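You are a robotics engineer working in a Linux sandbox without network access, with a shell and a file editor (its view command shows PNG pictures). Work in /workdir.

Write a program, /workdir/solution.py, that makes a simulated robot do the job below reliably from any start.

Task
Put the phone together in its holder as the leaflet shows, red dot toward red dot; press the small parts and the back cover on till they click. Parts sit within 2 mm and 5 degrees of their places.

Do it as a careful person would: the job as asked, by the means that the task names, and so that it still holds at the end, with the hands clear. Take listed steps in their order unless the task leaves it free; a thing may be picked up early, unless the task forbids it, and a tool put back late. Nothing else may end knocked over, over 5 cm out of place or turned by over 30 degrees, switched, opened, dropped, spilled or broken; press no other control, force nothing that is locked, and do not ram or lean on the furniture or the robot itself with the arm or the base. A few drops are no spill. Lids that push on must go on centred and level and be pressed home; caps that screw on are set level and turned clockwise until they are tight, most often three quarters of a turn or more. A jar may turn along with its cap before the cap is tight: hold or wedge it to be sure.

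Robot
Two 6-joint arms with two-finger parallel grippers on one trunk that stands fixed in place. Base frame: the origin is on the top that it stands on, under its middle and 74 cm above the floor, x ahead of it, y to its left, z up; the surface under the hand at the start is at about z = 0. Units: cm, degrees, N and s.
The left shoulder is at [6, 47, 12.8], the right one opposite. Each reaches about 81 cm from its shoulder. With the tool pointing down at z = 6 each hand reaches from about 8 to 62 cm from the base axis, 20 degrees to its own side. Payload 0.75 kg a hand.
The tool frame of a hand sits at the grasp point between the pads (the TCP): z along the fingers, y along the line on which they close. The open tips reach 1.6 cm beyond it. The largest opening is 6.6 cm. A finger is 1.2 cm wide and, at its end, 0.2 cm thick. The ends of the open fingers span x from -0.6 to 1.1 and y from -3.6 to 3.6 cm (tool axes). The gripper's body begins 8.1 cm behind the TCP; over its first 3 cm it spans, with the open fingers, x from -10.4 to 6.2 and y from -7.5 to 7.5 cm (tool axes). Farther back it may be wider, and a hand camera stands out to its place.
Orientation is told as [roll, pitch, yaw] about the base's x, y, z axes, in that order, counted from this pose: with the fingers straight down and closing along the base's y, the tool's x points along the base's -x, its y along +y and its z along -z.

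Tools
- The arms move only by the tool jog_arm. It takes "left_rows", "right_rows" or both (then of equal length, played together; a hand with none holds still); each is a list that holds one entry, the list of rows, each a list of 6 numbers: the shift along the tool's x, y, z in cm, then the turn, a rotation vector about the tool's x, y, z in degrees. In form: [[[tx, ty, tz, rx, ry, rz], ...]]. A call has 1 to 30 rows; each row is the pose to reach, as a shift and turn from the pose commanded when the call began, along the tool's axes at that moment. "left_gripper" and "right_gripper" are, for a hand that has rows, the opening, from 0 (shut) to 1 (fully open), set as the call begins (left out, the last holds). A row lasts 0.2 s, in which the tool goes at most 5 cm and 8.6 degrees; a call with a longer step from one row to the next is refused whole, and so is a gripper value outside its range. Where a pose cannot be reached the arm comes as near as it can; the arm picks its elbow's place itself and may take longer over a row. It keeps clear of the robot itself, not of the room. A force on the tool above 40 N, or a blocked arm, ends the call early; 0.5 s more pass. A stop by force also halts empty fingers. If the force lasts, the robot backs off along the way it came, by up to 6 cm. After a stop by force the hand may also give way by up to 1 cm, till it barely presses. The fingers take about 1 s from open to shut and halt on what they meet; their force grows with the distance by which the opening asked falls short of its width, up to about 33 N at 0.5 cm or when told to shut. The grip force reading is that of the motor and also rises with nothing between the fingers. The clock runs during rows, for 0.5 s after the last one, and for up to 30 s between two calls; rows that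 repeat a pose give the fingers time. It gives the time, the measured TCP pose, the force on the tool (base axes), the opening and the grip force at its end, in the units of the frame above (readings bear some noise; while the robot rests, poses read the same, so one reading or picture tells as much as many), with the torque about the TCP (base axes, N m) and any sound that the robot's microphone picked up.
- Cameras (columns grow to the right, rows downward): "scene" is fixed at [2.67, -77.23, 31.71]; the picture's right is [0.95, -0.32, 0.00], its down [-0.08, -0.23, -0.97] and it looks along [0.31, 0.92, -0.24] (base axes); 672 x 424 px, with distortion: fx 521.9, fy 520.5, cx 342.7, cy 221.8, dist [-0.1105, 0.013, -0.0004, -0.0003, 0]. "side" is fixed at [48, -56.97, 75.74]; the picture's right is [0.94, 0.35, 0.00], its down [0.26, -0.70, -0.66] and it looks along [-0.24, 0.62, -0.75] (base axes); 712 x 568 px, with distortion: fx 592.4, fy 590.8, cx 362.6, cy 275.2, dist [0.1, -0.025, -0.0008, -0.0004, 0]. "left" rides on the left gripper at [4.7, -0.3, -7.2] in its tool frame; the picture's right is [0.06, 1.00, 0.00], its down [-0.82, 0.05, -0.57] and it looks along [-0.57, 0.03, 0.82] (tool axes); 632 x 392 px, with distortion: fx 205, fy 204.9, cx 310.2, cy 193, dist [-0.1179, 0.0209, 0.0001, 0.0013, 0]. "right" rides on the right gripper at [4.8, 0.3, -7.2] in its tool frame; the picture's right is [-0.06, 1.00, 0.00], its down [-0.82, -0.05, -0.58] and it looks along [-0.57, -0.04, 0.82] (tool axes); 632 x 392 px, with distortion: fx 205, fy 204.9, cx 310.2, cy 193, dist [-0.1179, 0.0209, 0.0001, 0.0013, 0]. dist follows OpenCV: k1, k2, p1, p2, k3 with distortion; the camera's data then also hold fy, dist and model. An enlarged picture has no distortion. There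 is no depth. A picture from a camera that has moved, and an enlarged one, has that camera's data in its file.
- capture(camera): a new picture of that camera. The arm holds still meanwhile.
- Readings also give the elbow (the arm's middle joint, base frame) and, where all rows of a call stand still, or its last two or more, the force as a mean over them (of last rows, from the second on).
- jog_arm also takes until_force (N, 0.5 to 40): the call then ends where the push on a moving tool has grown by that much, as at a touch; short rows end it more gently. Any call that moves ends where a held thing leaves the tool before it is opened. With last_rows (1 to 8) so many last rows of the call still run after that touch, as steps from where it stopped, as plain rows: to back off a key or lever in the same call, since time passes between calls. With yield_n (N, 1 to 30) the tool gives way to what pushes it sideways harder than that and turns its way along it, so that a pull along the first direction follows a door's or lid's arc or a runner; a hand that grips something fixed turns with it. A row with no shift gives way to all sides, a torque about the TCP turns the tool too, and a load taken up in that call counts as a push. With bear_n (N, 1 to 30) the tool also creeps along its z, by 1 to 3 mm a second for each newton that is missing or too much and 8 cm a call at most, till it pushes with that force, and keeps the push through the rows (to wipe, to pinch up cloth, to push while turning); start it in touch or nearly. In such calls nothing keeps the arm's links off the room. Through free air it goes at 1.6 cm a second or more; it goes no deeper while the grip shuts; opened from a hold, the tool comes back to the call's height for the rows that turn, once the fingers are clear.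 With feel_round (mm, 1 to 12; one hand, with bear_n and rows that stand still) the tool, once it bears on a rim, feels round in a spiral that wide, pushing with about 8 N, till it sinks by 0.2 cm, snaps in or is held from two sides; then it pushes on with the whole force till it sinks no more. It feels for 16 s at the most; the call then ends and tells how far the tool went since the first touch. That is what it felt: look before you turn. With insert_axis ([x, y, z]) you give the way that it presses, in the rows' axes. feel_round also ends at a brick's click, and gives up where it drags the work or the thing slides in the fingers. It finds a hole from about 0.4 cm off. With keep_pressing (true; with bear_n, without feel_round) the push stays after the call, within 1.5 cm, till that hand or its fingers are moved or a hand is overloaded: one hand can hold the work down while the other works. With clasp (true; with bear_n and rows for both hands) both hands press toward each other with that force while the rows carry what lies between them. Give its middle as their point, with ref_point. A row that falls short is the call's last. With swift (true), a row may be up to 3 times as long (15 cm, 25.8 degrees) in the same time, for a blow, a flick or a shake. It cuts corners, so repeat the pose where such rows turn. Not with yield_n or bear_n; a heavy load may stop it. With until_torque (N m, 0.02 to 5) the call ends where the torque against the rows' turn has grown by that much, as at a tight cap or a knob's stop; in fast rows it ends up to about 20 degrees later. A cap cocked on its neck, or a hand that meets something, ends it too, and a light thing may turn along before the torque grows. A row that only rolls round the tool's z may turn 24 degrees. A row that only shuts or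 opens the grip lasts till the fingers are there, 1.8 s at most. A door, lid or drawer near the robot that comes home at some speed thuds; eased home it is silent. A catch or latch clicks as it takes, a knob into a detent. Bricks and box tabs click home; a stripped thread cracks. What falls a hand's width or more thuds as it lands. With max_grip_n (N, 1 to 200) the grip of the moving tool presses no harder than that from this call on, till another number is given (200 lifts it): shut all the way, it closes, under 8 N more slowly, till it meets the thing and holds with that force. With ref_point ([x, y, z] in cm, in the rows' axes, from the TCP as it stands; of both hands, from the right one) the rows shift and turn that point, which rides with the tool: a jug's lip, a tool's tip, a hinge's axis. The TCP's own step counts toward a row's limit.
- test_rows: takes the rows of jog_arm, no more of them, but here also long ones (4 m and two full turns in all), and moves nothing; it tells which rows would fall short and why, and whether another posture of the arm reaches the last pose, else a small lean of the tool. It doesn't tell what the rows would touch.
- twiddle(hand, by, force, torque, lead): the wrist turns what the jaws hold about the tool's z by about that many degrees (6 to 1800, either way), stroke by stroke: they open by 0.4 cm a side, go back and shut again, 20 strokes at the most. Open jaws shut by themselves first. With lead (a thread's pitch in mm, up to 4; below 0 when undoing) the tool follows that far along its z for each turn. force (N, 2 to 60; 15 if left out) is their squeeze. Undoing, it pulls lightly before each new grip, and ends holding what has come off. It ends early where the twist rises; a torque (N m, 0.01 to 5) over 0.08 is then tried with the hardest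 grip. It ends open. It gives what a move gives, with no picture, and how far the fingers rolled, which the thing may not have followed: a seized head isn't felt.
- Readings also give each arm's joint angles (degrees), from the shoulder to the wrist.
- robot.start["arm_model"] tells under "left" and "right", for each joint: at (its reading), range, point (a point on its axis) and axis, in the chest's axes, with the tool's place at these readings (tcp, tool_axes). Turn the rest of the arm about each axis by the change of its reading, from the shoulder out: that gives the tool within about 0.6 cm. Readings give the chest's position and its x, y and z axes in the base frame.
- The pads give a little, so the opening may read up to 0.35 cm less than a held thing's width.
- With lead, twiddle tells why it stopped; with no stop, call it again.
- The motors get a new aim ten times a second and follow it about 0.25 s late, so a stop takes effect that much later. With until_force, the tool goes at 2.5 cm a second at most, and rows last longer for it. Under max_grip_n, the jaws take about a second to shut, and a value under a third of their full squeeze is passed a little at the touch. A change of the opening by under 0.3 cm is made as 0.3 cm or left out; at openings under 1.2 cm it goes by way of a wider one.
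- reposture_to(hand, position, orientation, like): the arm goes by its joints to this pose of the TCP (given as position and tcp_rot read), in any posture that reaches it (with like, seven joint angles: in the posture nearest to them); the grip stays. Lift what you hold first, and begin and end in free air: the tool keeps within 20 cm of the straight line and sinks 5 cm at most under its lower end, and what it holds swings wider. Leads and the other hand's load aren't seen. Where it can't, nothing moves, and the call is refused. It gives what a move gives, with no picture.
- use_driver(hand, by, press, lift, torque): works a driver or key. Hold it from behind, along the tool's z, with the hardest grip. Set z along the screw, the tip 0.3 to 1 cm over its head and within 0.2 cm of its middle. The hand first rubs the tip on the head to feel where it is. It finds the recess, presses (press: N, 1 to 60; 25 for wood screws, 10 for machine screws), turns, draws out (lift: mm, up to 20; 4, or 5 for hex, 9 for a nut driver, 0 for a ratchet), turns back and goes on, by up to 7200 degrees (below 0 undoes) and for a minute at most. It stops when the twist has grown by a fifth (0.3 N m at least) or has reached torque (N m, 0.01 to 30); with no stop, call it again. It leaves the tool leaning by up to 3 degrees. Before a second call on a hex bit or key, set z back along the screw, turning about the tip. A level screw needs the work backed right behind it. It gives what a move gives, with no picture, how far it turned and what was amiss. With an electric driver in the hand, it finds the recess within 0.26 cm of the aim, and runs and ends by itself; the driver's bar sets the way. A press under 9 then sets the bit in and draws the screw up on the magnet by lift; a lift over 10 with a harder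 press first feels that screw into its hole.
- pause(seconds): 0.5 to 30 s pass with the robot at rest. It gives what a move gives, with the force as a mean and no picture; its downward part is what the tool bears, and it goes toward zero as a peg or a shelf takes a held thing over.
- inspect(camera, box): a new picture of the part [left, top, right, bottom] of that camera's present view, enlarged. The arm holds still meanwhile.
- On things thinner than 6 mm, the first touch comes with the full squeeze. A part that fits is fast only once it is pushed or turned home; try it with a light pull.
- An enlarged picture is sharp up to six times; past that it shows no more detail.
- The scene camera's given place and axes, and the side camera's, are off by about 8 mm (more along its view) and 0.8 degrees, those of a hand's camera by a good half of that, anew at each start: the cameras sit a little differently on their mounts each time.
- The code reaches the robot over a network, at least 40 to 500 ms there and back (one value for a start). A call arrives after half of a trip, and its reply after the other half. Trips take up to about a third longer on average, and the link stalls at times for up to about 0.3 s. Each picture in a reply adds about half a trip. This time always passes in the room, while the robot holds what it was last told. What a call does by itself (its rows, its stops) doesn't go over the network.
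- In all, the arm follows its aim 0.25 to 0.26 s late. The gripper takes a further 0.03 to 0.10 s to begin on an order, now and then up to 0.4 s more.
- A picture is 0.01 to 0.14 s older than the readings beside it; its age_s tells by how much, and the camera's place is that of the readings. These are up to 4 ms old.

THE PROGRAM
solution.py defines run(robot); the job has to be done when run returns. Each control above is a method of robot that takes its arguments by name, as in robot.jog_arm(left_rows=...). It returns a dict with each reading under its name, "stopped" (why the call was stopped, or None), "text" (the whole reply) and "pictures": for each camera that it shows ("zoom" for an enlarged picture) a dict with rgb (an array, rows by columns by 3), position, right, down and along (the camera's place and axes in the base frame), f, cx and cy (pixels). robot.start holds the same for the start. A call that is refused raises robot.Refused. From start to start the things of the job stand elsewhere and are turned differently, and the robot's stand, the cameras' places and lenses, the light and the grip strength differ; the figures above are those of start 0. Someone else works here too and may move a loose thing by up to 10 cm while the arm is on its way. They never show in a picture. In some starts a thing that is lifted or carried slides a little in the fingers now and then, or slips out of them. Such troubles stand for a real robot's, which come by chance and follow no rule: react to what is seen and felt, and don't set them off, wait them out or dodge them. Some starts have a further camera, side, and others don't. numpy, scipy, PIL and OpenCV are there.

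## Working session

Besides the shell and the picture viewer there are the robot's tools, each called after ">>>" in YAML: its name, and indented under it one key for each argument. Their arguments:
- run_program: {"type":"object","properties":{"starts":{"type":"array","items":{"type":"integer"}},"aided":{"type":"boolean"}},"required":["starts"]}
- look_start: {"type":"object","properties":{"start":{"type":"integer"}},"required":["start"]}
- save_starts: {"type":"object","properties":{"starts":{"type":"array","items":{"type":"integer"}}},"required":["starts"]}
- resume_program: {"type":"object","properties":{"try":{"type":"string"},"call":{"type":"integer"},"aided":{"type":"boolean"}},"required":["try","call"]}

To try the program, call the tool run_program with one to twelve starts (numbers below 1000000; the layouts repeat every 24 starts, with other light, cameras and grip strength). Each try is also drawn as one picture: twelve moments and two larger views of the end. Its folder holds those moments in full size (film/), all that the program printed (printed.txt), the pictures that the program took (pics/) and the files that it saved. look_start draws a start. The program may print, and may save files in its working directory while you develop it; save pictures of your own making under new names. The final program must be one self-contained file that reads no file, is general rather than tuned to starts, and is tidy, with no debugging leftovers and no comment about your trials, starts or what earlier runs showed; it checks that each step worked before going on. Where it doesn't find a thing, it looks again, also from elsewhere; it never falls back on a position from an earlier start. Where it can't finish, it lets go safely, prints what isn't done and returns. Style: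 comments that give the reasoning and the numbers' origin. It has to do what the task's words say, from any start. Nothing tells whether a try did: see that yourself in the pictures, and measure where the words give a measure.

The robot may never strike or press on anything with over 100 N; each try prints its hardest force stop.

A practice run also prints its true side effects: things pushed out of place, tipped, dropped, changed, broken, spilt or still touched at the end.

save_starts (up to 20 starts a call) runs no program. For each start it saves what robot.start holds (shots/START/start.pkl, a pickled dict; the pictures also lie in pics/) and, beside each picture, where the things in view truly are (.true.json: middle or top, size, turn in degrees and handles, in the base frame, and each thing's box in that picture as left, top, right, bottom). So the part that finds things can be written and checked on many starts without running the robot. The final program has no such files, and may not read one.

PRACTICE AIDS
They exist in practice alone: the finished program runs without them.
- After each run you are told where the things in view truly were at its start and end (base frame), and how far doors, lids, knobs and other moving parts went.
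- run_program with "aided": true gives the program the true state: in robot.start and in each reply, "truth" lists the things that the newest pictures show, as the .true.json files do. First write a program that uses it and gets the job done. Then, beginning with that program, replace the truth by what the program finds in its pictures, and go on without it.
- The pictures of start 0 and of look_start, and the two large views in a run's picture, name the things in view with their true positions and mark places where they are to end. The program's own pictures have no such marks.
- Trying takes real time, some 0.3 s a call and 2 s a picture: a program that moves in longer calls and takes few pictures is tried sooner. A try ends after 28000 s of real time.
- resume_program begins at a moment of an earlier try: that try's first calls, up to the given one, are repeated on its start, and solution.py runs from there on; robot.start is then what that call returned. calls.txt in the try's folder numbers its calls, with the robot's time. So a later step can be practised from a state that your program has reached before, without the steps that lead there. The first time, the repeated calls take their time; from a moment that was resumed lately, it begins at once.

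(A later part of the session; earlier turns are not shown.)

```bash
cd /workdir; sed -n 481,940p solution.py
```

```text
    # ---- pictures

    def picture(self, points=None):
        """A picture enlarged to hold these points of the world, or the whole one."""
        self.link.rest()
        height, width = self.lens["rgb"].shape[:2]
        box = [0, 0, width, height]
        if points is not None:
            local = apply(inv(self.pose @ self.mount), points)
            flat = local[:, :2] / np.maximum(local[:, 2:], 0.5 * np.hypot(*local[:, :2].T)[:, None])
            k1, k2 = self.lens["dist"][:2]
            r2 = (flat ** 2).sum(1, keepdims=True)
            pixels = flat * (1 + k1 * r2 + k2 * r2 ** 2) * self.lens["f"]
            pixels += [self.lens["cx"], self.lens["cy"]]
            # Below the fingertips, at two thirds of the height, the camera sees only the room.
            pixels = np.clip(pixels, 0, [width, 0.66 * height])
            low, high = pixels.min(0), pixels.max(0)
            half = np.clip(max((high - low) / [width, height]), 1 / 6, 1) * np.array([width, height]) / 2
            middle = np.clip((low + high) / 2, half, [width, height] - half)
            box = [int(round(v)) for v in (*middle - half, *middle + half)]
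        reply = self.link.call("inspect", camera=self.side, box=box)
        view = View(reply["pictures"]["zoom"], self.pose @ self.mount)
        for side in (1, -1):
            # From 1.2 cm above its tip, a finger and the gripper fill the picture out to its side.
            corners = np.vstack([finger(side, self.reading("opening"), 1.2)[:-1],
                                 finger(side, self.reading("opening"), 8.0)[-1]])
            corners = np.vstack([corners, corners[[-1, 0]] + [0, 40 * side, 0]])
            outline = view.project(apply(self.pose, corners)).round().astype(np.int32)
            cv2.fillPoly(view.masked, [outline], 1)
        view.masked = cv2.dilate(view.masked, np.ones((7, 7), np.uint8))
        return view

    def calibrate(self):
        """Finds the camera's true place on the hand from the fingertips in its pictures."""
        self.open()
        tips = np.vstack([finger(side, FULL_OPENING, 1.0) for side in (1, -1)])
        seen = Thing("fingers", fingers(self.reading("opening")), None, np.eye(4))
        for close, reaches in ((False, (1.5, 1, 0.6, 0.3, 0.15)), (True, (0.2, 0.1, 0.05, 0.03, 0.03))):
            view = self.picture(apply(self.pose @ seen.local, tips) if close else None)
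            view.masked[:], view.pose = 0, self.mount
            # The mount is off by up to 1 cm along the camera's view, 0.5 cm across and 0.5 degrees.
            share = fit([view], [seen], {seen: ([1, 1, 2, 0.5, 0.5, 0.5], self.mount)}, reaches)
        self.mount = inv(seen.local) @ self.mount
        return share > 0.8

    # ---- moves

    def send(self, control, command, **arguments):
        stopped = self.link.call(control, **arguments)["stopped"]
        self.command = self.read if stopped else command
        if stopped:
            raise Trouble(f"the {self.side} arm was stopped: {stopped}")

    def play(self, commands, opening=None, **options):
        """Sends poses of the hand, as the readings count them, as rows."""
        back = inv(self.command @ inv(TIPS))
        options[f"{self.side}_rows"] = [[untwist(back @ T @ inv(TIPS)).tolist() for T in commands]]
        if opening is not None:
            options[f"{self.side}_gripper"] = float(np.clip(opening / FULL_OPENING, 0, 1))
        self.send("jog_arm", commands[-1], **options)

    def shut(self, squeeze=15):
        self.play([self.command] * 3, 0, max_grip_n=squeeze)

    def open(self, opening=FULL_OPENING):
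        """Opens the fingers and checks that they did.

        A change of under 0.3 cm may be left out; a harder squeeze first makes it a bigger one.
        """
        for again in (False, True):
            if again:
                self.shut(30)
            self.play([self.command] * 3, opening)
            if self.reading("opening") > min(opening, FULL_OPENING) - 0.15:
                return
        raise Trouble(f"the {self.side} fingers do not open")

    def aim(self, command):
        """Sends a pose outright. Unlike rows, which count from the last command, it cannot drift."""
        tcp = command @ inv(TIPS) @ DOWN
        self.send("reposture_to", command, hand=self.side, position=tcp[:3, 3].tolist(),
                  orientation=Rotation.from_matrix(tcp[:3, :3]).as_euler("xyz", True).tolist(),
                  like=self.reading("joint angles"))

    def wound(self, T):
        """The wrist's turn for a pose: its yaw, counted from the direction of the arm."""
        outward = T[:2, 3] - self.chain.shoulder[:2]
        return wrap(yaw_of(T) - np.degrees(np.arctan2(outward[1], outward[0])))

    def rolled(self, joints, yaw):
        """The joints with the hand turned on by yaw; the two arms' last joints count opposite ways."""
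        return joints + np.eye(6)[5] * self.sign * yaw

    def stretch(self, goal):
        return np.linalg.norm(apply(self.to_read(goal), self.chain.wrist) - self.chain.shoulder)

    def lean_for(self, goal, axis, stretch):
        """The least turn about an axis of the hand frame that brings goal within reach."""
        for angle in np.arange(0, 45, 0.5):
            for lean in (twist([0, 0, 0, *np.multiply(axis, sign * angle)]) for sign in (1, -1)):
                if self.stretch(goal @ lean) < stretch:
                    return lean
        raise Trouble(f"the {self.side} arm cannot reach {goal[:3, 3].round()}")

    def glide(self, command, step, opening=None):
        """Takes the command along a straight line, step cm and 7 degrees a row at most."""
        start = self.command
        # The wrist cannot turn through 180 degrees, so the hand takes the way that avoids it.
        winding = self.wound(command) - self.wound(start)
        turn = winding + wrap(yaw_of(command) - yaw_of(start) - winding)
        run = command[:3, 3] - start[:3, 3]
        lean = untwist(inv(pose(yaw=turn) @ start) @ command)[3:]
        count = int(np.ceil(max(np.linalg.norm(run) / step, (abs(turn) + np.linalg.norm(lean)) / 7, 1)))
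        rows = [pose(*start[:3, 3] + s * run, s * turn) @ pose(*-start[:3, 3]) @ start
                @ twist([0, 0, 0, *s * lean]) for s in np.arange(1, count + 1) / count]
        # A row's turn is a rotation vector from the call's start, so a call turns under 180 degrees.
        for first in range(0, count, 24):
            self.play(rows[first:first + 24] + rows[-1:] * 2 * (first + 24 >= count), opening)

    def lead(self, joints, change):
        """The command under which the joints, from where they are, go on by change (degrees).

        The command has to carry the arm's weight and then to overcome most of the friction; inside
        the friction a joint still creeps by about 4 % of its lead each second. The values were
        measured in free air. The shoulder's grow with the reach, which is its lift per degree.
        """
        lift = self.chain.forward(joints + change)[1][2, 1]
        sag = np.array([0, 1.3 * lift, -0.47, 0, -0.05, 0])
        rub = np.array([0.26, 0.2 - 0.4 * lift, 0.25, 0.05, 0.05, 0.15])
        return joints + change + sag + rub * np.tanh(change / 0.06)

    def relax(self):
        """Gives the command that keeps the joints just where they are."""
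        self.aim(self.chain.forward(self.lead(self.joints, np.zeros(6)))[0])

    def travel(self, goal, step=3.0, opening=None):
        """A plain move, good to a few millimetres; the hand leans where it must to get there."""
        sideways = np.cross([0, 0, 1], goal[:3, 3] - self.chain.shoulder) @ goal[:3, :3]
        goal = goal @ self.lean_for(goal, sideways / np.linalg.norm(sideways), FULL_STRETCH)
        guess = self.rolled(self.joints, self.wound(self.to_read(goal)) - self.wound(self.read))
        change = self.chain.solve(self.to_read(goal), guess) - self.joints
        self.glide(self.chain.forward(self.lead(self.joints, change))[0], step, opening)

    def miss(self, goal):
        """The shift and turn that the fingertips lack to goal, in the base's axes."""
        target, read = self.to_read(goal), self.read
        return np.r_[target[:3, 3] - read[:3, 3], untwist(target @ inv(read))[3:]]

    def step(self, goal, gently):
        """A short move toward goal; gently, the big joints only creep and so stop at a touch.

        Every new command lands the loose wrist anew, with a scatter of about 0.6 mm at the tips,
        but one within 1.3 mm of the last is ignored. The shoulder has friction to spare, so its
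        command takes turns being 1.1 mm high and low, which it does not follow.
        """
        joints = self.joints
        change = self.chain.solve(self.to_read(goal), joints) - joints
        slopes = self.chain.forward(joints)[1][[0, 1, 5, 2]]
        if gently:
            # The wrist makes up for the miss in x, y and yaw, and the shoulder for the height.
            miss = self.miss(goal)[[0, 1, 5, 2]]
            shoulder = np.linalg.solve(slopes[:, [1, 3, 4, 5]], miss)[0]
            change[:3] = np.clip([change[0], shoulder, change[2] / 10], -0.03, [0.03, 0.07, 0.03])
            change[1] = max(change[1], 0.6 * shoulder)
            change[3:] = np.linalg.solve(slopes[:3, 3:], miss[:3])
            if self.landed:
                self.bias[self.toggle] += 0.35 * change[3:]
        else:
            self.bias = np.zeros((2, 3))
        self.toggle, self.landed = 1 - self.toggle, gently
        aim = self.lead(joints, change)
        aim[1] += 0.22 * (self.toggle - 0.5) / slopes[3, 1]
        aim[3:] += self.bias[self.toggle]
        self.aim(self.chain.forward(aim)[0])

    def settle(self, goal, across, up, turn=1.0, lane=None):
        """Brings the fingertips to goal within across (level) and up (cm) and turn (yaw, degrees).

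        It steps till the wrist happens to land well. With a lane (cm) it goes gently: within that
        of the line to goal it keeps the command and lets the shoulder creep on. Returns whether it
        got there; it gives up where something under the hand stops it.
        """
        left, best, idle, self.landed = np.inf, np.inf, 0, False
        for _ in range(120):
            miss = self.miss(goal)
            level, fall = np.hypot(*miss[:2]), abs(miss[2])
            if abs(miss[5]) < turn and level < across and fall < up:
                return True
            idle = (idle + 1) * (miss[2] < -up and fall > best - 0.02)
            best = min(best, fall) if idle else fall
            if idle > 12:
                break
            if lane and abs(miss[5]) < turn and level < lane and up < fall < left - 0.012:
                self.link.call("pause", seconds=float(np.clip(40 * fall, 1.5, 3)))
                left, self.landed = fall, False
            else:
                self.step(goal, bool(lane))
                left = np.inf
        return False

    def bearing(self, joints, force):
        """The command under which the hand, with its joints here, bears straight down with force (N).

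        A command that simply lay lower would push sideways half as hard, since the wrist is softer
        than the shoulder. So each joint gets the lead that its own share of the load calls for.
        """
        share = -np.degrees(self.chain.forward(joints)[1][2]) / 100 / STIFFNESS
        return self.chain.forward(self.lead(joints, force * share))[0]

    def bear(self, joints, *forces):
        self.play([self.bearing(joints, force) for force in forces])

    def push(self):
        """Bears down harder and harder till something clicks, then lets off."""
        joints = self.joints
        for force in range(4, 36, 3):  # push fits take up to 30 N, and the robot stops at 40
            self.bear(joints, force, force)
            if self.link.clicked:
                break
        self.bear(joints, 0.6 * force, 0.3 * force, 0)

    def swivel(self, yaw, force):
        """Bears down with force (N) and turns the fingertips on what is under them by yaw (degrees)."""
        joints = self.joints
        self.bear(joints, force, force, force)
        self.bear(self.rolled(joints, yaw), force, force, force, force / 2, 0)

    def drag(self, shift, force):
        """Bears down with force (N) and draws what is under the fingertips along by shift (cm, level)."""
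        joints, way, pull = self.joints, shift / np.linalg.norm(shift), np.zeros(2)
        self.bear(joints, force, force, force)
        start = self.read[:2, 3]
        for _ in range(12):
            left = start + shift - self.read[:2, 3]
            if left @ way < 0.02 or self.link.clicked:
                break
            pull += 0.6 * left + 0.08 * way
            self.play([pose(*pull) @ self.bearing(joints, force)] * 2)
        # The sideways pull goes first, or it would draw the thing on as the weight comes off.
        self.bear(self.joints, force, force, force / 2, 0)


# ---------------------------------------------------------------- the things

# All measures (cm) come from fitting these outlines to hand camera pictures from all sides. A
# part's x points to the red dot once it is in the phone.
SIGNS = (1, -1)
FOOT = -0.055  # the height of the face that a part rests on, in its own frame
PAD, BOARD, PEDESTAL = 2.0, 0.4, 1.4  # heights over the table: the holder, a board, the parts on it
FLOOR, WALL = 0.2, 0.78  # heights in the frame
PCB, FENCE = 0.065, 0.12  # a circuit board's thickness, and its sockets' height over it


def circle(x, y, diameter, z, contrast, step=0.1):
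    return Outline(x, y, diameter, diameter, diameter / 2, z, contrast, step)


def block(length, width, height, *marks):
    """A small box with marks on its top. Its sides mirror what is round it, so they are left out."""
    return Shape([Outline(0, 0, length, width, 0, height, ANY, min(0.2, width / 12)), *marks],
                 [(0, 0, length, width, 0, height)])


def socket(x, y, length, width, contrast):
    return [Outline(x, y, length + 0.16, width + 0.16, 0.12, (PCB, PCB + FENCE), contrast, 0.12, False),
            Outline(x, y, length, width, 0.05, (PCB + 0.11, PCB), -contrast, 0.12, False)]


def board(length, width):
    return Shape([Outline(0, 0, length, width, 0.85, (0.19, BOARD), BLUE, 0.4)])


STOPS = ([(i * 4.79, j * 3.53, 1.8, 0.615) for i in SIGNS for j in SIGNS]
         + [(i * 7.325, 0, 0.615, 3.6) for i in SIGNS])
HOLDER = Shape([Outline(0, 0, 15.32, 7.73, 0.1, (0.87, PAD), BLUE, 0.25, False),
                Outline(0, 0, 19.11, 10.33, 0.6, (0, 0.79), BLUE, 0.4, False),
                circle(8.626, 0, 1.28, 0.87, RED, 0.15),
                *[circle(i * 8.677, j * 4.285, 0.32, 1.0, DARK, 0.1) for i in SIGNS for j in SIGNS],
                *[Outline(x, y, a, b, 0, 2.337, ANY, 0.15, False) for x, y, a, b in STOPS],
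                *[Outline(x, y, a - 0.4, b - 0.4, 0, 2.543, LIGHT, 0.15, False) for x, y, a, b in STOPS]],
               [(0, 0, 15.3, 7.7, 0.87, PAD),
                *[(x, y, a - 0.1, b - 0.1, PAD, 2.337) for x, y, a, b in STOPS]])

SHAPES = {
    "frame": Shape([Outline(0, 0, 14.03, 6.41, 0.95, (0.1, WALL), ANY, 0.2),
                    Outline(0, 0, 13.58, 5.955, 0.735, (WALL, FLOOR), LIGHT, 0.2),
                    Outline(-1.105, 0, 5.0, 4.2, 0, 0.213, DARK, 0.2),
                    circle(4.606, 0, 1.29, 0.213, RED, 0.15),
                    *[Outline(x, 0, 0.2, 5.6, 0, (FLOOR, 0.54), DARK, 0.2, False) for x in (-4.512, 2.3)]],
                   [(0, 0, 13.4, 5.8, 0, FLOOR), *[(0, i * 3.09, 12.4, 0.22, 0, WALL) for i in SIGNS],
                    *[(i * 6.9, 0, 0.22, 4.8, 0, WALL) for i in SIGNS],
                    *[(x, 0, 0.16, 5.9, 0, 0.5) for x in (-4.512, 2.3)]]),
    "main board": Shape([Outline(0, 0, 4.29, 5.855, 0.7, (0.02, PCB), ANY, 0.15, False),
                         Outline(-0.945, -1.655, 1.3, 1.3, 0, 0.234, DARK),
                         Outline(0.354, -1.356, 0.9, 0.9, 0, 0.234, DARK),
                         Outline(-0.349, -1.597, 3.01, 2.0, 0, (PCB, 0.125), RED, 0.15),
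                         Outline(-1.63, 0.296, 0.607, 1.01, 0, 0.135, WARM),
                         *socket(-0.987, 1.85, 1.673, 1.673, RED), *socket(0.914, 1.85, 1.372, 1.372, RED)],
                        [(0, 0, 4.29, 5.855, 0, PCB)]),
    "charging board": Shape([Outline(0, 0, 2.07, 5.866, 0.65, (0.02, PCB), ANY, 0.12, False),
                             Outline(0.545, 0.295, 0.607, 1.01, 0, 0.13, WARM),
                             Outline(-0.66, 0, 0.696, 0.886, 0.1, 0.27, WARM, 0.1, False),
                             *socket(0.07, 1.603, 1.665, 1.07, WARM),
                             *socket(0.07, -1.435, 1.665, 1.572, DARK)],
                            [(0, 0, 2.07, 5.866, 0, PCB)]),
    "large camera": block(1.61, 1.61, 0.313, circle(0, 0, 1.206, (0.313, 0.412), DARK)),
    "small camera": block(1.31, 1.31, 0.313, circle(0, 0, 0.981, (0.313, 0.412), DARK)),
    "shield": block(3.2, 2.2, 0.093, *[circle(0.46 * (i - 2.5), 0.6 * j, 0.13, 0.093, DARK, 0.12)
                                       for i in range(6) for j in (-1, 0, 1)]),
    "vibration motor": block(1.61, 1.01, 0.3, Outline(0, 0, 1.01, 0.606, 0.164, 0.3, -RED)),
    "loudspeaker": block(1.61, 1.51, 0.33, Outline(0, 0, 1.156, 1.057, 0.22, 0.33, LIGHT)),
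    "battery": block(6.53, 5.874, 0.361, Outline(2.96, 0, 0.61, 5.874, 0, 0.361, WARM, 0.2),
                     Outline(1.654, 2.3, 1.5, 1.2, 0.42, 0.361, GREEN)),
    "connector strip": Shape([Outline(0, 0, 7.51, 1.01, 0, 0.025, WARM, 0.15),
                              *[Outline(i * 4.06, 0, 0.614, 1.01, 0, 0.038, ANY) for i in SIGNS]],
                             [(0, 0, 8.73, 1.01, -0.02, 0.025)]),
    "back cover": Shape([Outline(0, 0, 14.0, 6.385, 0.935, 0.075, ANY, 0.2),
                         circle(3.606, 1.85, 1.607, 0.22, LIGHT), circle(3.606, 1.85, 1.13, 0.22, DARK),
                         circle(5.507, 1.85, 1.306, 0.22, LIGHT), circle(5.507, 1.85, 0.917, 0.22, DARK)],
                        [(0, 0, 14.0, 4.8, 0, 0.075), (0, 0, 12.4, 6.385, 0, 0.075),
                         (0, 0, 13.5, 5.9, 0, 0.075)]),
}

BOARDS = {"left": (21, 20), "right": (27, 20)}


@dataclass
class Step:
    """What there is to know about one part."""

    name: str
    board: str  # the board it lies on, and so the arm that fetches it
    slot: tuple  # its place on that board
    seat: str  # what it goes into
    place: tuple  # its place in that
    rim: float  # the height of the sides that the fingers take
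    catch: float = 0  # how far above its place it rests till it is pressed; 0: it only lies there
    turned: bool = False  # the fingers close along its x, not its y
    ledge: float = PAD - FOOT + WALL  # how high over the table the things are that its fingers open over


# The leaflet's order.
STEPS = [
    Step("frame", "left", (0.045, -5.2), "holder", (0, 0, PAD - FOOT), WALL, ledge=PAD),
    Step("main board", "left", (-6.585, 4.8), "frame", (4.593, 0, FLOOR - FOOT), PCB),
    Step("charging board", "right", (-10.82, 4.6), "frame", (-5.7, 0, FLOOR - FOOT), PCB),
    Step("large camera", "left", (1.03, 4.79), "main board", (-0.987, 1.85, 0.105), 0.313, 0.12, True),
    Step("small camera", "left", (6.63, 4.79), "main board", (0.914, 1.85, 0.105), 0.313, 0.12),
    Step("shield", "right", (5.2, 7.0), "main board", (-0.345, -1.6, 0.253), 0.093, 0.12, True),
    Step("vibration motor", "right", (-5.4, 7.0), "charging board", (0.07, 1.603, 0.11), 0.3, 0.12),
    Step("loudspeaker", "right", (-5.4, 2.2), "charging board", (0.07, -1.435, 0.11), 0.33, 0.12),
    Step("battery", "right", (8.607, -5.615), "frame", (-1.106, 0, FLOOR - FOOT), 0.361),
    Step("connector strip", "right", (5.2, 2.2), "frame", (-1.093, 0.295, 0.66), 0.025, 0.12, ledge=2.67),
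    Step("back cover", "right", (-5.2, -5.62), "frame", (0, 0, WALL - FOOT), 0.075, 0.15),
]


def likeliest_place(view, length, width, z, side):
    """Where a blue rectangle of this size lies at height z, as (score, level pose), or roughly so.

    The picture is laid flat on a grid; the score is the share of a band inside the rectangle's
    edge that is blue and of a band outside it that is not. side keeps to one half of the table.
    """
    cell = 0.5
    xs, ys = np.arange(-5, 65, cell), np.arange(-60, 60, cell)
    grid = np.stack([*np.meshgrid(xs, ys, indexing="ij"), np.full((len(xs), len(ys)), z)], -1)
    pixels = view.project(grid)
    colour = view.colours(pixels)
    blue = (colour[..., 2] - colour[..., 0]) > 0.15 * colour.sum(-1) + 2
    flat = (np.where(blue, 1, -1) * view.free(pixels)).astype(np.float32)
    u, v = np.meshgrid(*[np.arange(-40, 41) * cell] * 2, indexing="ij")
    best = (-1, None)
    for yaw in range(-180, 0, 4):
        c, s = np.cos(np.radians(yaw)), np.sin(np.radians(yaw))
        out = np.maximum(np.abs(c * u + s * v) - length / 2, np.abs(c * v - s * u) - width / 2)
        bands = np.float32((out > -2) & (out < 0)) - np.float32((out > 0) & (out < 1.5))
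        score = cv2.filter2D(flat, -1, bands, borderType=cv2.BORDER_CONSTANT) / np.abs(bands).sum()
        score[:, side * ys < 0] = -1
        i, j = np.unravel_index(score.argmax(), score.shape)
        if score[i, j] > best[0]:
            best = score[i, j], pose(xs[i], ys[j], 0, yaw)
    return best


def likely_poses(view, shape, around, span, count):
    """Level poses within span (cm) of around where a shape's edges run along edges in the picture.

    The picture is laid flat at the heights where a thing may lie: the table, a board's pedestals
    and the phone. Directions are doubled angles, so light and dark count alike and clutter cancels.
    """
    cell = max(0.08, shape.half.max() / 30)
    arm = int(np.hypot(*shape.half) / cell) + 2
    steps = np.arange(-int(span / cell) - arm, int(span / cell) + arm + 1) * cell
    places = np.stack(np.meshgrid(around[0] + steps, around[1] + steps, indexing="ij"), -1)
    found = []
    for z in (0.2, PEDESTAL, PAD + 0.7):
        pixels = view.project(np.dstack([places, np.full(places.shape[:2], z + shape.top)]))
        gx, gy = np.gradient(cv2.GaussianBlur(view.colours(pixels), (0, 0), 1.0), axis=(0, 1))
        field = ((gx + 1j * gy) ** 2).sum(-1) / ((gx ** 2 + gy ** 2).sum(-1) + GRAIN ** 2 / 2)
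        field = (field * view.free(pixels)).astype(np.complex64)
        for yaw in np.linspace(0, 360, int(np.pi * shape.half.max() / cell), endpoint=False):
            T, kernel = pose(yaw=yaw), np.zeros((2 * arm + 1,) * 2, np.complex64)
            cells = (apply(T, shape.far)[:, :2] / cell).round().astype(int) + arm
            np.add.at(kernel, tuple(cells.T), (apply(T, shape.outward) @ [1, 1j, 0]) ** 2 / len(cells))
            score = sum(cv2.filter2D(part(field).copy(), -1, part(kernel).copy())
                        for part in (np.real, np.imag))[arm:-arm, arm:-arm]
            i, j = np.unravel_index(score.argmax(), score.shape)
            found.append((score[i, j], pose(*places[i + arm, j + arm], z, yaw)))
    best = []
    for score, T in sorted(found, key=lambda candidate: -candidate[0]):
        if score > 0.2 and all(np.linalg.norm((T - other)[:2, 3]) > 1 for other in best):
            best.append(T)
    return best[:count]


# ---------------------------------------------------------------- the job

TRANSIT = 6.0  # height of the fingertips on the way: well over the holder with all on it
# Where the left hand waits. Nearer than some 30 cm to the shoulder, a high hand makes the upper arm
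# lean back, and its elbow would swing out toward where a wall may be.
PARK = np.array([38, 38, 18])
LONG = 5.0  # half the length from which a part in the hand hides the holder from the camera
OWN = np.eye(4)
# How far a thing may be from where it is expected (cm and degrees, in its own frame).
LYING = [0.04, 0.04, 0.001, 0.01, 0.01, 0.7]
HELD, SLID = [0.1, 0.04, 0.03, 0.5, 1.5, 1.0], [0.1, 0.1, 0.5, 6, 6, 2]
LET_GO, ASKEW = [0.1, 0.1, 0.03, 1, 1, 3], [0.4, 0.4, 0.3, 8, 8, 10]
HOME = [0.04, 0.04, 0.02, 0.3, 0.3, 1.5]
FINE = (0.12, 0.07, 0.04, 0.03)  # search widths (cm) for edges that are about where expected


class Job:
    def __init__(self, robot):
        self.link = Link(robot)
        self.arms = {side: Arm(self.link, side) for side in BOARDS}
        self.holder = Thing("holder", HOLDER)
        self.things = {"holder": self.holder}
        for side, size in BOARDS.items():
            self.things[side] = Thing(side, board(*size))
        for step in STEPS:
            self.things[step.name] = Thing(step.name, SHAPES[step.name], self.things[step.board],
                                           pose(*step.slot, PEDESTAL), LYING)

    def on(self, site):
        return [thing for thing in self.things.values() if thing.site is site]

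    def place_of(self, step):
        """Where a part comes to rest when it is laid in."""
        return self.things[step.seat].pose @ pose(*step.place) @ pose(z=step.catch)

    def lose(self, part, why):
        """From now on the part is its own site, which has to be searched for."""
        part.put(None, part.pose)
        raise Trouble(f"the {part.name} {why}")

    # ---- looking

    def survey(self, arm, site):
        """Finds a board or the holder from high above."""
```

```bash
cd /workdir; sed -n 941,1424p solution.py
```

```text
        holder = site is self.holder
        size, height, side = ((15.3, 7.7), PAD, 0) if holder else (BOARDS[site.name], BOARD, arm.sign)
        for x, y in ((24, 3), (16, 0), (32, 6)) if holder else ((24, 24), (18, 17), (32, 30)):
            arm.travel(pose(x, y * arm.sign, 26 if holder else 30))
            view, old = arm.picture(), site.home
            rough = likeliest_place(view, *size, height, side)[1]
            found = []
            for flip in range(0, 360, 90 if abs(size[0] - size[1]) < 2 else 180):
                site.put(None, rough @ pose(yaw=flip))
                loose = {site: ([1.5, 1.5, 1.5, 4, 4, 4], inv(site.pose) @ view.pose)}
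                fit([view], [site], loose, (2, 1.4, 0.8, 0.5))
                share = fit([view], self.on(site), loose, (0.7, 0.5, 0.3))
                # The holder's ends differ by the red dot alone.
                dot = view.colours(view.project(apply(site.local, [[[8.7, 0, 0.87]]])))[0, 0] @ RED
                found.append((dot if holder else share, max(share, site.share), site.local))
            _, share, seen = max(found, key=lambda candidate: candidate[0])
            site.put(None, old)
            if share > 0.5:
                if old is None or not holder:
                    # What tilts the site in the picture is the hand's own error.
                    hand = pose(*arm.pose[:3, 3])
                    upright = twist([0, 0, 0, *np.degrees(np.cross(seen[:3, 2], [0, 0, 1]))])
                    level = hand @ upright @ inv(hand) @ seen
                    site.home = pose(*level[:2, 3], 0, yaw_of(level))
                    arm.errors.pop(site.name, None)
                site.local = seen
                arm.correct([view], site)
                return
        raise Trouble(f"the {site.name} {'was' if holder else 'board was'} not found")

    def locate(self, arm, site):
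        """Measures the hand's pose from the whole picture, after a long move."""
        view, found = arm.picture().without(self.on(arm)), []
        loose = {site: ([1, 1, 0.5, 1.5, 1.5, 1.5], inv(site.home) @ arm.pose)}
        for x, y, coarse in ((0, 0, 0), (0, 0, 1), (1, 0, 0), (-1, 0, 0), (0, 1, 0), (0, -1, 0)):
            site.local = pose(x, y) @ site.home
            if coarse:
                fit([view], [site], loose, (3, 2.5, 2, 1.4, 1))
            share = fit([view], self.on(site), loose, (1, 0.7, 0.5, 0.35, 0.2, 0.1))
            # A part that is missing must not hide that the site itself fits.
            found.append((max(share, 0.7 * site.share), site.local))
            if share > 0.75:
                break
        share, seen = max(found, key=lambda candidate: candidate[0])
        site.local = seen if share > 0.45 else site.home
        arm.correct([view], site)
        return view if share > 0.45 else None

    def look(self, arm, site, at, doubt=0.3, unsure=()):
        """Measures the hand's pose finely from a thing and what is round it; these may have moved too.

        What the hand holds is measured as well. Things whose place is unsure are left out.
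        """
        view = arm.picture(at.corners(max(1.2, 3.5 - at.shape.half.max())))
        for part in self.on(arm):
            self.check_hold(arm, part, view)
        rest, things = view.without([*self.on(arm), *unsure]), [t for t in self.on(site) if t not in unsure]
        loose = {site: (doubt * np.array([1, 1, 0.7, 1.5, 1.5, 2]), inv(site.home) @ arm.pose)}
        fit([rest], things, loose, doubt * np.array([1.5, 1, 0.6]))
        loose.update({thing: (thing.play, OWN) for thing in things if thing.play})
        if fit([rest], things, loose, FINE) < 0.3:
            site.local = site.home
            # A long part in the hand can hide the site; the error that was rehearsed then stands.
            if not any(part.shape.half.max() > LONG for part in self.on(arm)):
                raise Trouble(f"the {arm.side} hand lost sight of the {site.name}")
        arm.correct([view], site)
        return view

    def measure(self, view, thing, play, far_play=None):
        """Measures a thing's pose in a view whose own pose is known; returns how well it fits.

        far_play is tried too, from several sides, and taken where it fits clearly better.
        """
        others = [other for other in self.on(thing.site) if other is not thing]
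        best = fit([view], [thing], {thing: (play, OWN)}, FINE, others), thing.local
        bar = best[0] + 0.08
        for seed in (np.zeros(3), *np.eye(3), *-np.eye(3)) if far_play else ():
            if bar > 0.95:
                break
            thing.local = thing.home @ pose(*seed * far_play[:3])
            share = fit([view], [thing], {thing: (far_play, OWN)}, (0.5, 0.35, 0.2, *FINE), others)
            if share > bar:
                best, bar = (share, thing.local), share + 0.02
        thing.share, thing.local = best
        return thing.share

    def check_hold(self, arm, part, view):
        """Measures a part in the fingers, where it may have slid or from which it may be gone."""
        if arm.reading("opening") < 0.4:
            self.lose(part, "slipped out of the fingers")
        if self.measure(view, part, HELD, SLID) < 0.4:
            raise Trouble(f"the {part.name} is not seen well in the fingers")
        # The camera looks at it aslant, so a slide down would pass for a shift sideways.
        shift, turn = np.linalg.norm(untwist(inv(part.home) @ part.local).reshape(2, 3), axis=1)
        if shift > 0.08 or turn > 2:
            self.measure(view, part, SLID)
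            part.home = part.local

    def search(self, arm, part):
        """Looks for a part round the place where it was last, and makes it a site there."""
        last = part.home
        known = [thing.pose[:3, 3] for thing in self.things.values()
                 if thing.base and np.abs(thing.shape.half / part.shape.half - 1).max() < 0.3]
        self.clear(arm)
        arm.open()
        # Behind the boards, some 16 cm from the holder's middle, stands the leaflet with its drawings
        # of the parts. The hand keeps well before it; the camera sees wide to both sides.
        leaflet = self.holder.home[0, 3] + 16
        for y in last[1, 3] + np.array([0, 12, -12]) * arm.sign:
            x = np.clip(last[0, 3], 15, leaflet - 10)
            outward = [x, y] - arm.chain.shoulder[:2]
            outward *= max(0, 30 / np.linalg.norm(outward) - 1)
            lookout = pose(*outward + [x, y], 15, -90 * arm.sign)
            arm.recall(self.holder, lookout)
            arm.travel(lookout)
            for x in last[0, 3] + np.array([0, 13, -13]):
                wide = arm.picture(rectangle(pose(x, y), *[8 + part.shape.half.max() / 2] * 2))
                for rough in likely_poses(wide, part.shape, (x, y), 7.5, 3):
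                    part.put(None, rough)
                    taken = any(np.linalg.norm((place - rough[:3, 3])[:2]) < 1.2 for place in known)
                    if rough[0, 3] < leaflet and not taken and self.recognise(arm, part, yaw_of(last)):
                        return
        part.put(None, last)
        raise Trouble(f"the {part.name} was not found")

    def recognise(self, arm, part, yaw):
        """Tries a part's rough pose on a close picture.

        Of poses that fit alike, the most level one wins, and then the one nearest to yaw.
        """
        view, rough, found = arm.picture(part.corners(1.5)), part.home, []
        for flip in range(0, 360, 90 if np.ptp(part.shape.half) < 0.1 else 180):
            part.put(None, rough @ pose(yaw=flip))
            level = [0.5, 0.5, 0.8, 1, 1, 10]
            fit([view], [part], {part: (level, OWN)}, (0.5, 0.35, 0.2))
            share = self.measure(view, part, level, [0.5, 0.5, 0.8, 12, 12, 10])
            doubt = tilt_of(part.local) / 200 + abs(wrap(yaw_of(part.local) - yaw)) / 1500
            found.append((share - doubt, share, part.local))
        _, share, seen = max(found, key=lambda candidate: candidate[0])
        if share > 0.7:
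            part.put(None, seen)
            arm.errors.pop(part.name, None)
            arm.correct([view], part)
        return share > 0.7

    # ---- moving

    def rise(self, arm):
        if arm.pose[2, 3] < TRANSIT - 1:
            arm.travel(pose(z=TRANSIT - arm.pose[2, 3]) @ arm.pose, 1.5)

    def park(self, arm):
        self.rise(arm)
        arm.travel(pose(*PARK * [1, arm.sign, 1]), 4)

    def clear(self, arm):
        """Takes the other arm out of this one's way, and this one up."""
        for other in self.arms.values():
            if other is not arm and np.linalg.norm(other.pose[:3, 3] - PARK * [1, other.sign, 1]) > 5:
                self.park(other)
        self.rise(arm)

    def approach(self, arm, site, goal, opening=None):
        """Brings the hand over goal at the height for transit."""
        self.clear(arm)
        over = pose(z=TRANSIT - goal[2, 3]) @ goal
        arm.recall(site, over)
        arm.travel(over, opening=opening)
        arm.aim(arm.command)

    def arrive(self, arm, site, goal, opening=None):
        """Approaches goal, given in the site's frame, and returns a view of the site from there."""
        for again in (False, True):
            if again:
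                self.clear(arm)
                self.survey(arm, site)
            self.approach(arm, site, site.pose @ goal, opening)
            view = self.locate(arm, site)
            if view:
                return view
            if site.name in SHAPES:
                break
        raise Trouble(f"the {arm.side} hand does not see the {site.name}")

    def hand_on(self, arm, step, spot, turned, beside=0.0, least=0.0):
        """The hand's pose in a part's frame, leaning back by least or as the reach to its seat calls for.

        The lowest corner of leaning fingers is what touches, so that comes to the spot, or beside
        it by this much toward the low side.
        """
        seat, error = self.place_of(step), (arm.shift, arm.turn)
        arm.recall(self.holder, seat)
        upright = min((pose(*spot, 90 * turned + flip) for flip in (0, 180)),
                      key=lambda T: abs(arm.wound(seat @ T)))
        lean = twist([0, 0, 0, 0, -least, 0])
        lean = lean @ arm.lean_for(pose(z=1) @ seat @ upright @ lean, [0, 1, 0], EASY_STRETCH)
        arm.shift, arm.turn = error
        low = -np.sign(lean[2, 0]) * min(1, tilt_of(lean) / 5)
        hand = upright @ pose(low * beside) @ lean @ pose(-0.5 * low)
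        return pose(z=spot[2] - lowest(hand)) @ hand

    def rehearse(self, arm, step, grip):
        """Measures the arm's error at the place of a part that will hide the holder."""
        goal = pose(z=1.1 - lowest(grip)) @ self.place_of(step) @ grip
        self.arrive(arm, self.holder, inv(self.holder.pose) @ goal, FULL_OPENING)
        arm.travel(goal, 1.0)
        self.look(arm, self.holder, self.holder)

    def pick(self, arm, step, turned, attempt):
        """Takes a part by its sides, from its pedestal or from wherever it was found."""
        part = self.things[step.name]
        site, stray = part.site, part.base is None
        # The grip has to outlast a slide of some 0.6 cm, and a long part has more leverage. The
        # fingertips stay over the board, since rubbing on that shakes parts off their pedestals;
        # the last part is alone there.
        depth = max(step.rim - max(0.75, 0.25 + part.shape.half.max() / 5),
                    BOARD - PEDESTAL + (0.2 if step is STEPS[-1] else 0.3))
        if stray:  # it lies on something; for a thin one the fingertips go down till they meet that
            depth = FOOT + (0.08 if step.rim > 0.2 else -0.2)
        # A part under a millimetre thick tends to roll between the fingers, less so if they are aslant.
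        slant = 25 if step.rim < 0.05 and not stray else 0
        grip = self.hand_on(arm, step, (0, 0, depth), turned, 0.15, slant)
        width = 2 * part.shape.half[1 - turned]
        if part.shape.half.max() > LONG and not stray:
            self.rehearse(arm, step, grip)

        def hand_at(height):
            """The grip, drawn back till the fingertips are this high over the part's rim."""
            return part.pose @ pose(z=step.rim - depth + height) @ grip

        view = self.arrive(arm, site, inv(site.pose) @ hand_at(0), min(FULL_OPENING, width + 1.0))
        if not stray and self.measure(view, part, LYING, [0.6, 0.6, 0.001, 0.01, 0.01, 8]) < 0.5:
            self.lose(part, "is not in its place on the board")
        part.home = part.local
        arm.travel(hand_at(1.3), 1.5)
        self.look(arm, site, part)
        arm.settle(hand_at(0.5), 0.1, 0.15)
        self.look(arm, site, part, 0.12)
        if part.share < 0.5:
            self.lose(part, "is not where it was")
        if stray:
            arm.settle(hand_at(0.15), 0.1, 0.08)
        if FULL_OPENING - width < 0.5:
            arm.settle(hand_at(0.15), 0.04, 0.06, lane=0.1)
            self.look(arm, site, part, 0.08)
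            arm.settle(hand_at(-0.2), 0.1, 0.08, lane=0.06)
        for height in np.arange(step.rim - depth - 0.2, 0.25, -0.45):
            arm.settle(pose(z=height) @ part.pose @ grip, 0.12, 0.15)
        arm.settle(part.pose @ grip, 0.1, 0.06, lane=0.12 if stray else None)
        if not stray:
            # Shutting shakes the joints loose, and they would go on by 1 to 2 mm after their command.
            arm.relax()
            part.play = [0.15, 0.15, 0.01, 0.5, 0.5, 2]
        # A hard squeeze would roll a narrow part over.
        arm.shut(15 if width > 5 else 7)
        # The pads give by 0.11 cm at most. With less between them the part has rolled, or they have
        # missed it and hold its pedestal. Later attempts are less particular.
        if not -0.125 - 0.02 * attempt < arm.reading("opening") - width < 0.15:
            raise Trouble(f"the {part.name} was not caught squarely")
        self.look(arm, site, part, 0.1)
        part.put(arm, inv(arm.pose) @ part.pose)
        arm.travel(pose(z=2.5) @ arm.pose, 0.7)
        self.check_hold(arm, part, arm.picture(part.corners(0.5)))

    def place(self, arm, step):
        """Lets a part go just over its place: the pockets leave no room for the fingers."""
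        part, holder = self.things[step.name], self.holder
        half, width = part.shape.half.max(), arm.reading("opening")
        opening = min(width + 1.5, FULL_OPENING)

        def hand_at(height):
            """The hand for the part over its place, this much higher than where it is let go."""
            place = self.place_of(step)
            # A part that has tipped in the fingers is levelled as far as the arm's reach allows.
            lean = arm.lean_for(pose(z=1) @ place @ inv(part.local), [0, 1, 0], FULL_STRETCH)
            hand = inv(part.local) @ lean
            hand = pose(*-(hand @ part.local)[:3, 3]) @ hand
            sag = apply(hand @ part.local, rectangle(OWN, *part.shape.half))[:, 2].min()
            lift = max(0.1 - sag, step.ledge + 0.13 - lowest(place @ hand, opening))
            return pose(z=height + lift) @ place @ hand

        if half > LONG:
            self.approach(arm, holder, hand_at(0))
            arm.recall(holder, hand_at(0))
        else:
            self.arrive(arm, holder, inv(holder.pose) @ hand_at(0))
        self.check_hold(arm, part, arm.picture(part.corners(1.0)))
        arm.travel(hand_at(1.2), 1.0)
        self.look(arm, holder, part)
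        arm.settle(hand_at(0.3), 0.1, 0.15)
        self.look(arm, holder, part, 0.12)
        # The pockets and sockets leave 0.35 to 0.5 mm a side.
        turn = min(0.7, np.degrees(0.02 / half))
        for _ in range(4):
            arm.settle(hand_at(0), 0.025, 0.07, turn, lane=0.05)
            self.look(arm, holder, part, 0.05)
            miss = np.abs(arm.miss(hand_at(0)))
            if np.hypot(*miss[:2]) < 0.032 and miss[2] < 0.15 and miss[5] < 1.3 * turn:
                break
        start = arm.pose
        arm.open(opening)
        part.put(self.things[step.seat], pose(*step.place) @ pose(z=step.catch), LET_GO)
        if width > 5.9:
            # The open fingers clear the frame and the cover by only 1 mm, so they creep up past them.
            top = self.place_of(step)[2, 3] + step.rim
            arm.settle(pose(z=top + 0.1 - lowest(start, opening)) @ start, 0.1, 0.08, lane=0.07)
        arm.travel(pose(z=1.5) @ start, 0.7)
        arm.open()

    def offsets(self, arm, step):
        """Looks at a part that was laid in; returns how far its corners are off their places."""
        part, corners = self.things[step.name], rectangle(OWN, *self.things[step.name].shape.half)
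        view = self.look(arm, self.holder, part, unsure=[part])
        if self.measure(view, part, LET_GO, ASKEW) < 0.55:
            self.lose(part, "is not seen in its place")
        return apply(inv(part.home) @ part.local, corners) - corners

    def touch(self, arm, part, hand):
        """Brings the shut fingertips to just over a part that is laid in; hand counts in its frame."""
        if np.linalg.norm((arm.pose - part.pose @ hand)[:2, 3]) > 1.0:
            arm.travel(pose(z=1.3) @ part.pose @ hand, 1.5)
            self.look(arm, self.holder, part, unsure=[part])
        arm.shut()
        arm.settle(pose(z=0.5) @ part.pose @ hand, 0.1, 0.15)
        arm.settle(pose(z=0.12) @ part.pose @ hand, 0.07, 0.08, lane=0.1)

    def press_strip(self):
        """One hand holds the main board down by its shield while the other presses the strip home.

        The strip's catch bears on the main board, which only lies in the frame and would tip: 5 N
        at the far plug, 7.6 cm before the board's edge, need 12 N at the shield, 3.1 cm behind it.
        """
        back = inv(self.things["frame"].pose)
        pressing, holding = sorted(self.arms.values(), key=lambda arm: apply(back, arm.chain.shoulder)[0])
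        for arm, name, spot in ((holding, "shield", pose(1.1, 0.5, 0.093, 180)),
                                (pressing, "connector strip", pose(-1.7, 0, 0.025))):
            # With their tips 8 cm apart, the grippers clear each other when both lean back by 38
            # degrees. The corner on the camera's side is then what touches.
            part, hand = self.things[name], spot @ twist([0, 0, 0, 0, -38, 0]) @ pose(0.5)
            over = pose(z=4) @ part.pose @ pose(-2 * spot[0, 0]) @ hand
            arm.recall(self.holder, over)
            arm.travel(over, 2.0, FULL_OPENING)
            arm.aim(arm.command)
            if not self.locate(arm, self.holder):
                raise Trouble(f"the {arm.side} hand does not see the holder")
            self.touch(arm, part, hand)
        joints = holding.joints
        holding.bear(joints, 6, 14, 24, 24)
        pressing.push()
        holding.bear(joints, 14, 6, 0)
        self.rise(holding)
        self.park(pressing)
        self.rise(holding)

    def seat(self, arm, step):
        """Checks a part that was laid in, draws or turns it into place if need be, and presses it home."""
        part, pressed = self.things[step.name], False
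        top = min(part.shape.top, step.rim + 0.1)
        for touches in range(8):
            if arm.pose[2, 3] > TRANSIT - 1:
                hand = self.place_of(step) @ self.hand_on(arm, step, (0, 0, top), step.turned)
                self.arrive(arm, self.holder, inv(self.holder.pose) @ hand, FULL_OPENING)
                arm.travel(pose(z=2) @ hand, 1.0)
            off = self.offsets(arm, step)
            level, high = np.hypot(*off[:, :2].T), np.abs(off[:, 2]).max()
            if self.link.clicked or not step.catch and level.max() < 0.17 and high < 0.17:
                part.home, part.play = pose(*step.place), HOME if step.catch else LYING
                part.local = pose(*part.local[:2, 3], step.place[2], yaw_of(part.local))
                return
            if level.max() > 0.8:
                break
            # The sockets' lead-ins take up about 1 mm. After a press in vain it is centred first.
            pressed = step.catch and (level.mean() < 0.07 or level.max() < 0.2 and not pressed)
            if step.name == "connector strip":
                if not pressed:  # it rolls over if it is drawn, so it is picked up again instead
                    break
                self.press_strip()
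                continue
            # It is drawn at the middle, or toward the corner that is farthest off, which also turns it.
            weights = 0.25 + 0.6 * (level - level.mean()) / (level.sum() + 1e-6) * (not pressed)
            spot = weights @ rectangle(pose(z=top), *part.shape.half)
            self.touch(arm, part, self.hand_on(arm, step, spot, step.turned))
            yaw = yaw_of(inv(part.home) @ part.local)
            if pressed and abs(yaw) > 2.5 and touches < 4:
                # A socket lets a small part lie askew by up to 5 degrees, and the catch would keep it
                # so. It follows about four fifths of the fingertips' turn.
                arm.swivel(-yaw / 0.8, 3)
                pressed = False
            elif pressed:
                arm.push()
            else:
                arm.drag(-self.place_of(step)[:2, :2] @ (weights @ off)[:2], 3 if step.catch else 5)
            arm.travel(pose(z=1.7) @ arm.pose, 0.7)
            arm.open()
        self.lose(part, "does not go into its place")

    def put_back(self, arm, step):
        """Lets a part go low over the pedestal that it came from."""
        part, site = self.things[step.name], self.things[step.board]
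        hand = pose(*step.slot, PEDESTAL + 0.2) @ inv(part.local)
        self.arrive(arm, site, hand)
        arm.travel(pose(z=1) @ site.pose @ hand, 1.0)
        self.locate(arm, site)
        arm.settle(site.pose @ hand, 0.08, 0.1)
        arm.open()
        part.put(None, site.pose @ pose(*step.slot, PEDESTAL))
        self.rise(arm)

    def regain(self, arm, part):
        """After a trouble: notes whether the hand still has the part, and takes the hand up."""
        for _ in range(5):  # fingers that have lost a wide part take a while to meet
            opening = arm.reading("opening")
            self.link.call("pause", seconds=2.0)
            if abs(arm.reading("opening") - opening) < 0.1:
                break
        if part.base is arm and opening < 0.4:
            part.put(None, part.pose)
        if part.base is not arm and arm.reading("gripper_force") > 3 and opening > 0.4:
            arm.open(opening + 0.8)
        self.rise(arm)

    def install(self, step):
        """Takes one part from wherever it is into its place, and starts over from there if need be."""
        arm, part = self.arms[step.board], self.things[step.name]
        self.link.clicked, strays, held = False, 0, 0
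        for attempt in range(8):
            try:
                if attempt:
                    self.regain(arm, part)
                held = (held + 1) * (part.base is arm)
                if held == 2:
                    self.put_back(arm, step)
                if part.base is None:
                    self.search(arm, part)
                    # Something may stand in the fingers' way, so every other time they go across.
                    across, strays = strays % 2 and part.shape.half.max() < 3.2, strays + 1
                    self.pick(arm, step, step.turned != across, attempt)
                elif part.base is self.things[step.board]:
                    self.pick(arm, step, step.turned, attempt)
                if part.base is arm:
                    self.place(arm, step)
                self.seat(arm, step)
                return
            except Trouble as trouble:
                print(f"Trying again, since {trouble}.")
        raise Trouble(f"the {part.name} could not be put in")

    def prepare(self):
        """Finds each hand camera's place on its hand, then the boards and the holder."""
        for arm in self.arms.values():
            for x, y in ((28, 42), (34, 34), (36, 44)):
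                arm.aim(pose(x, y * arm.sign, 22))
                if arm.calibrate():
                    break
            else:
                raise Trouble(f"the {arm.side} camera does not see its fingers")
            self.park(arm)
        for side, arm in self.arms.items():
            self.survey(arm, self.things[side])
            self.survey(arm, self.holder)
            self.park(arm)

    def finish(self):
        """Puts back what a hand still holds and takes both hands clear."""
        for arm in sorted(self.arms.values(), key=lambda arm: arm.pose[2, 3]):
            try:
                for step in STEPS:
                    if self.things[step.name].base is arm:
                        self.put_back(arm, step)
                self.park(arm)
            except Trouble as trouble:
                print(f"The {arm.side} hand is not clear, since {trouble}.")


def run(robot):
    job, to_do = Job(robot), list(STEPS)
    try:
        job.prepare()
        while to_do:
            job.install(to_do[0])
            print(f"The {to_do.pop(0).name} is in its place.")
    except Trouble as trouble:
        print(f"Giving up, since {trouble}. Not done: {', '.join(step.name for step in to_do)}.")
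    job.finish()
```

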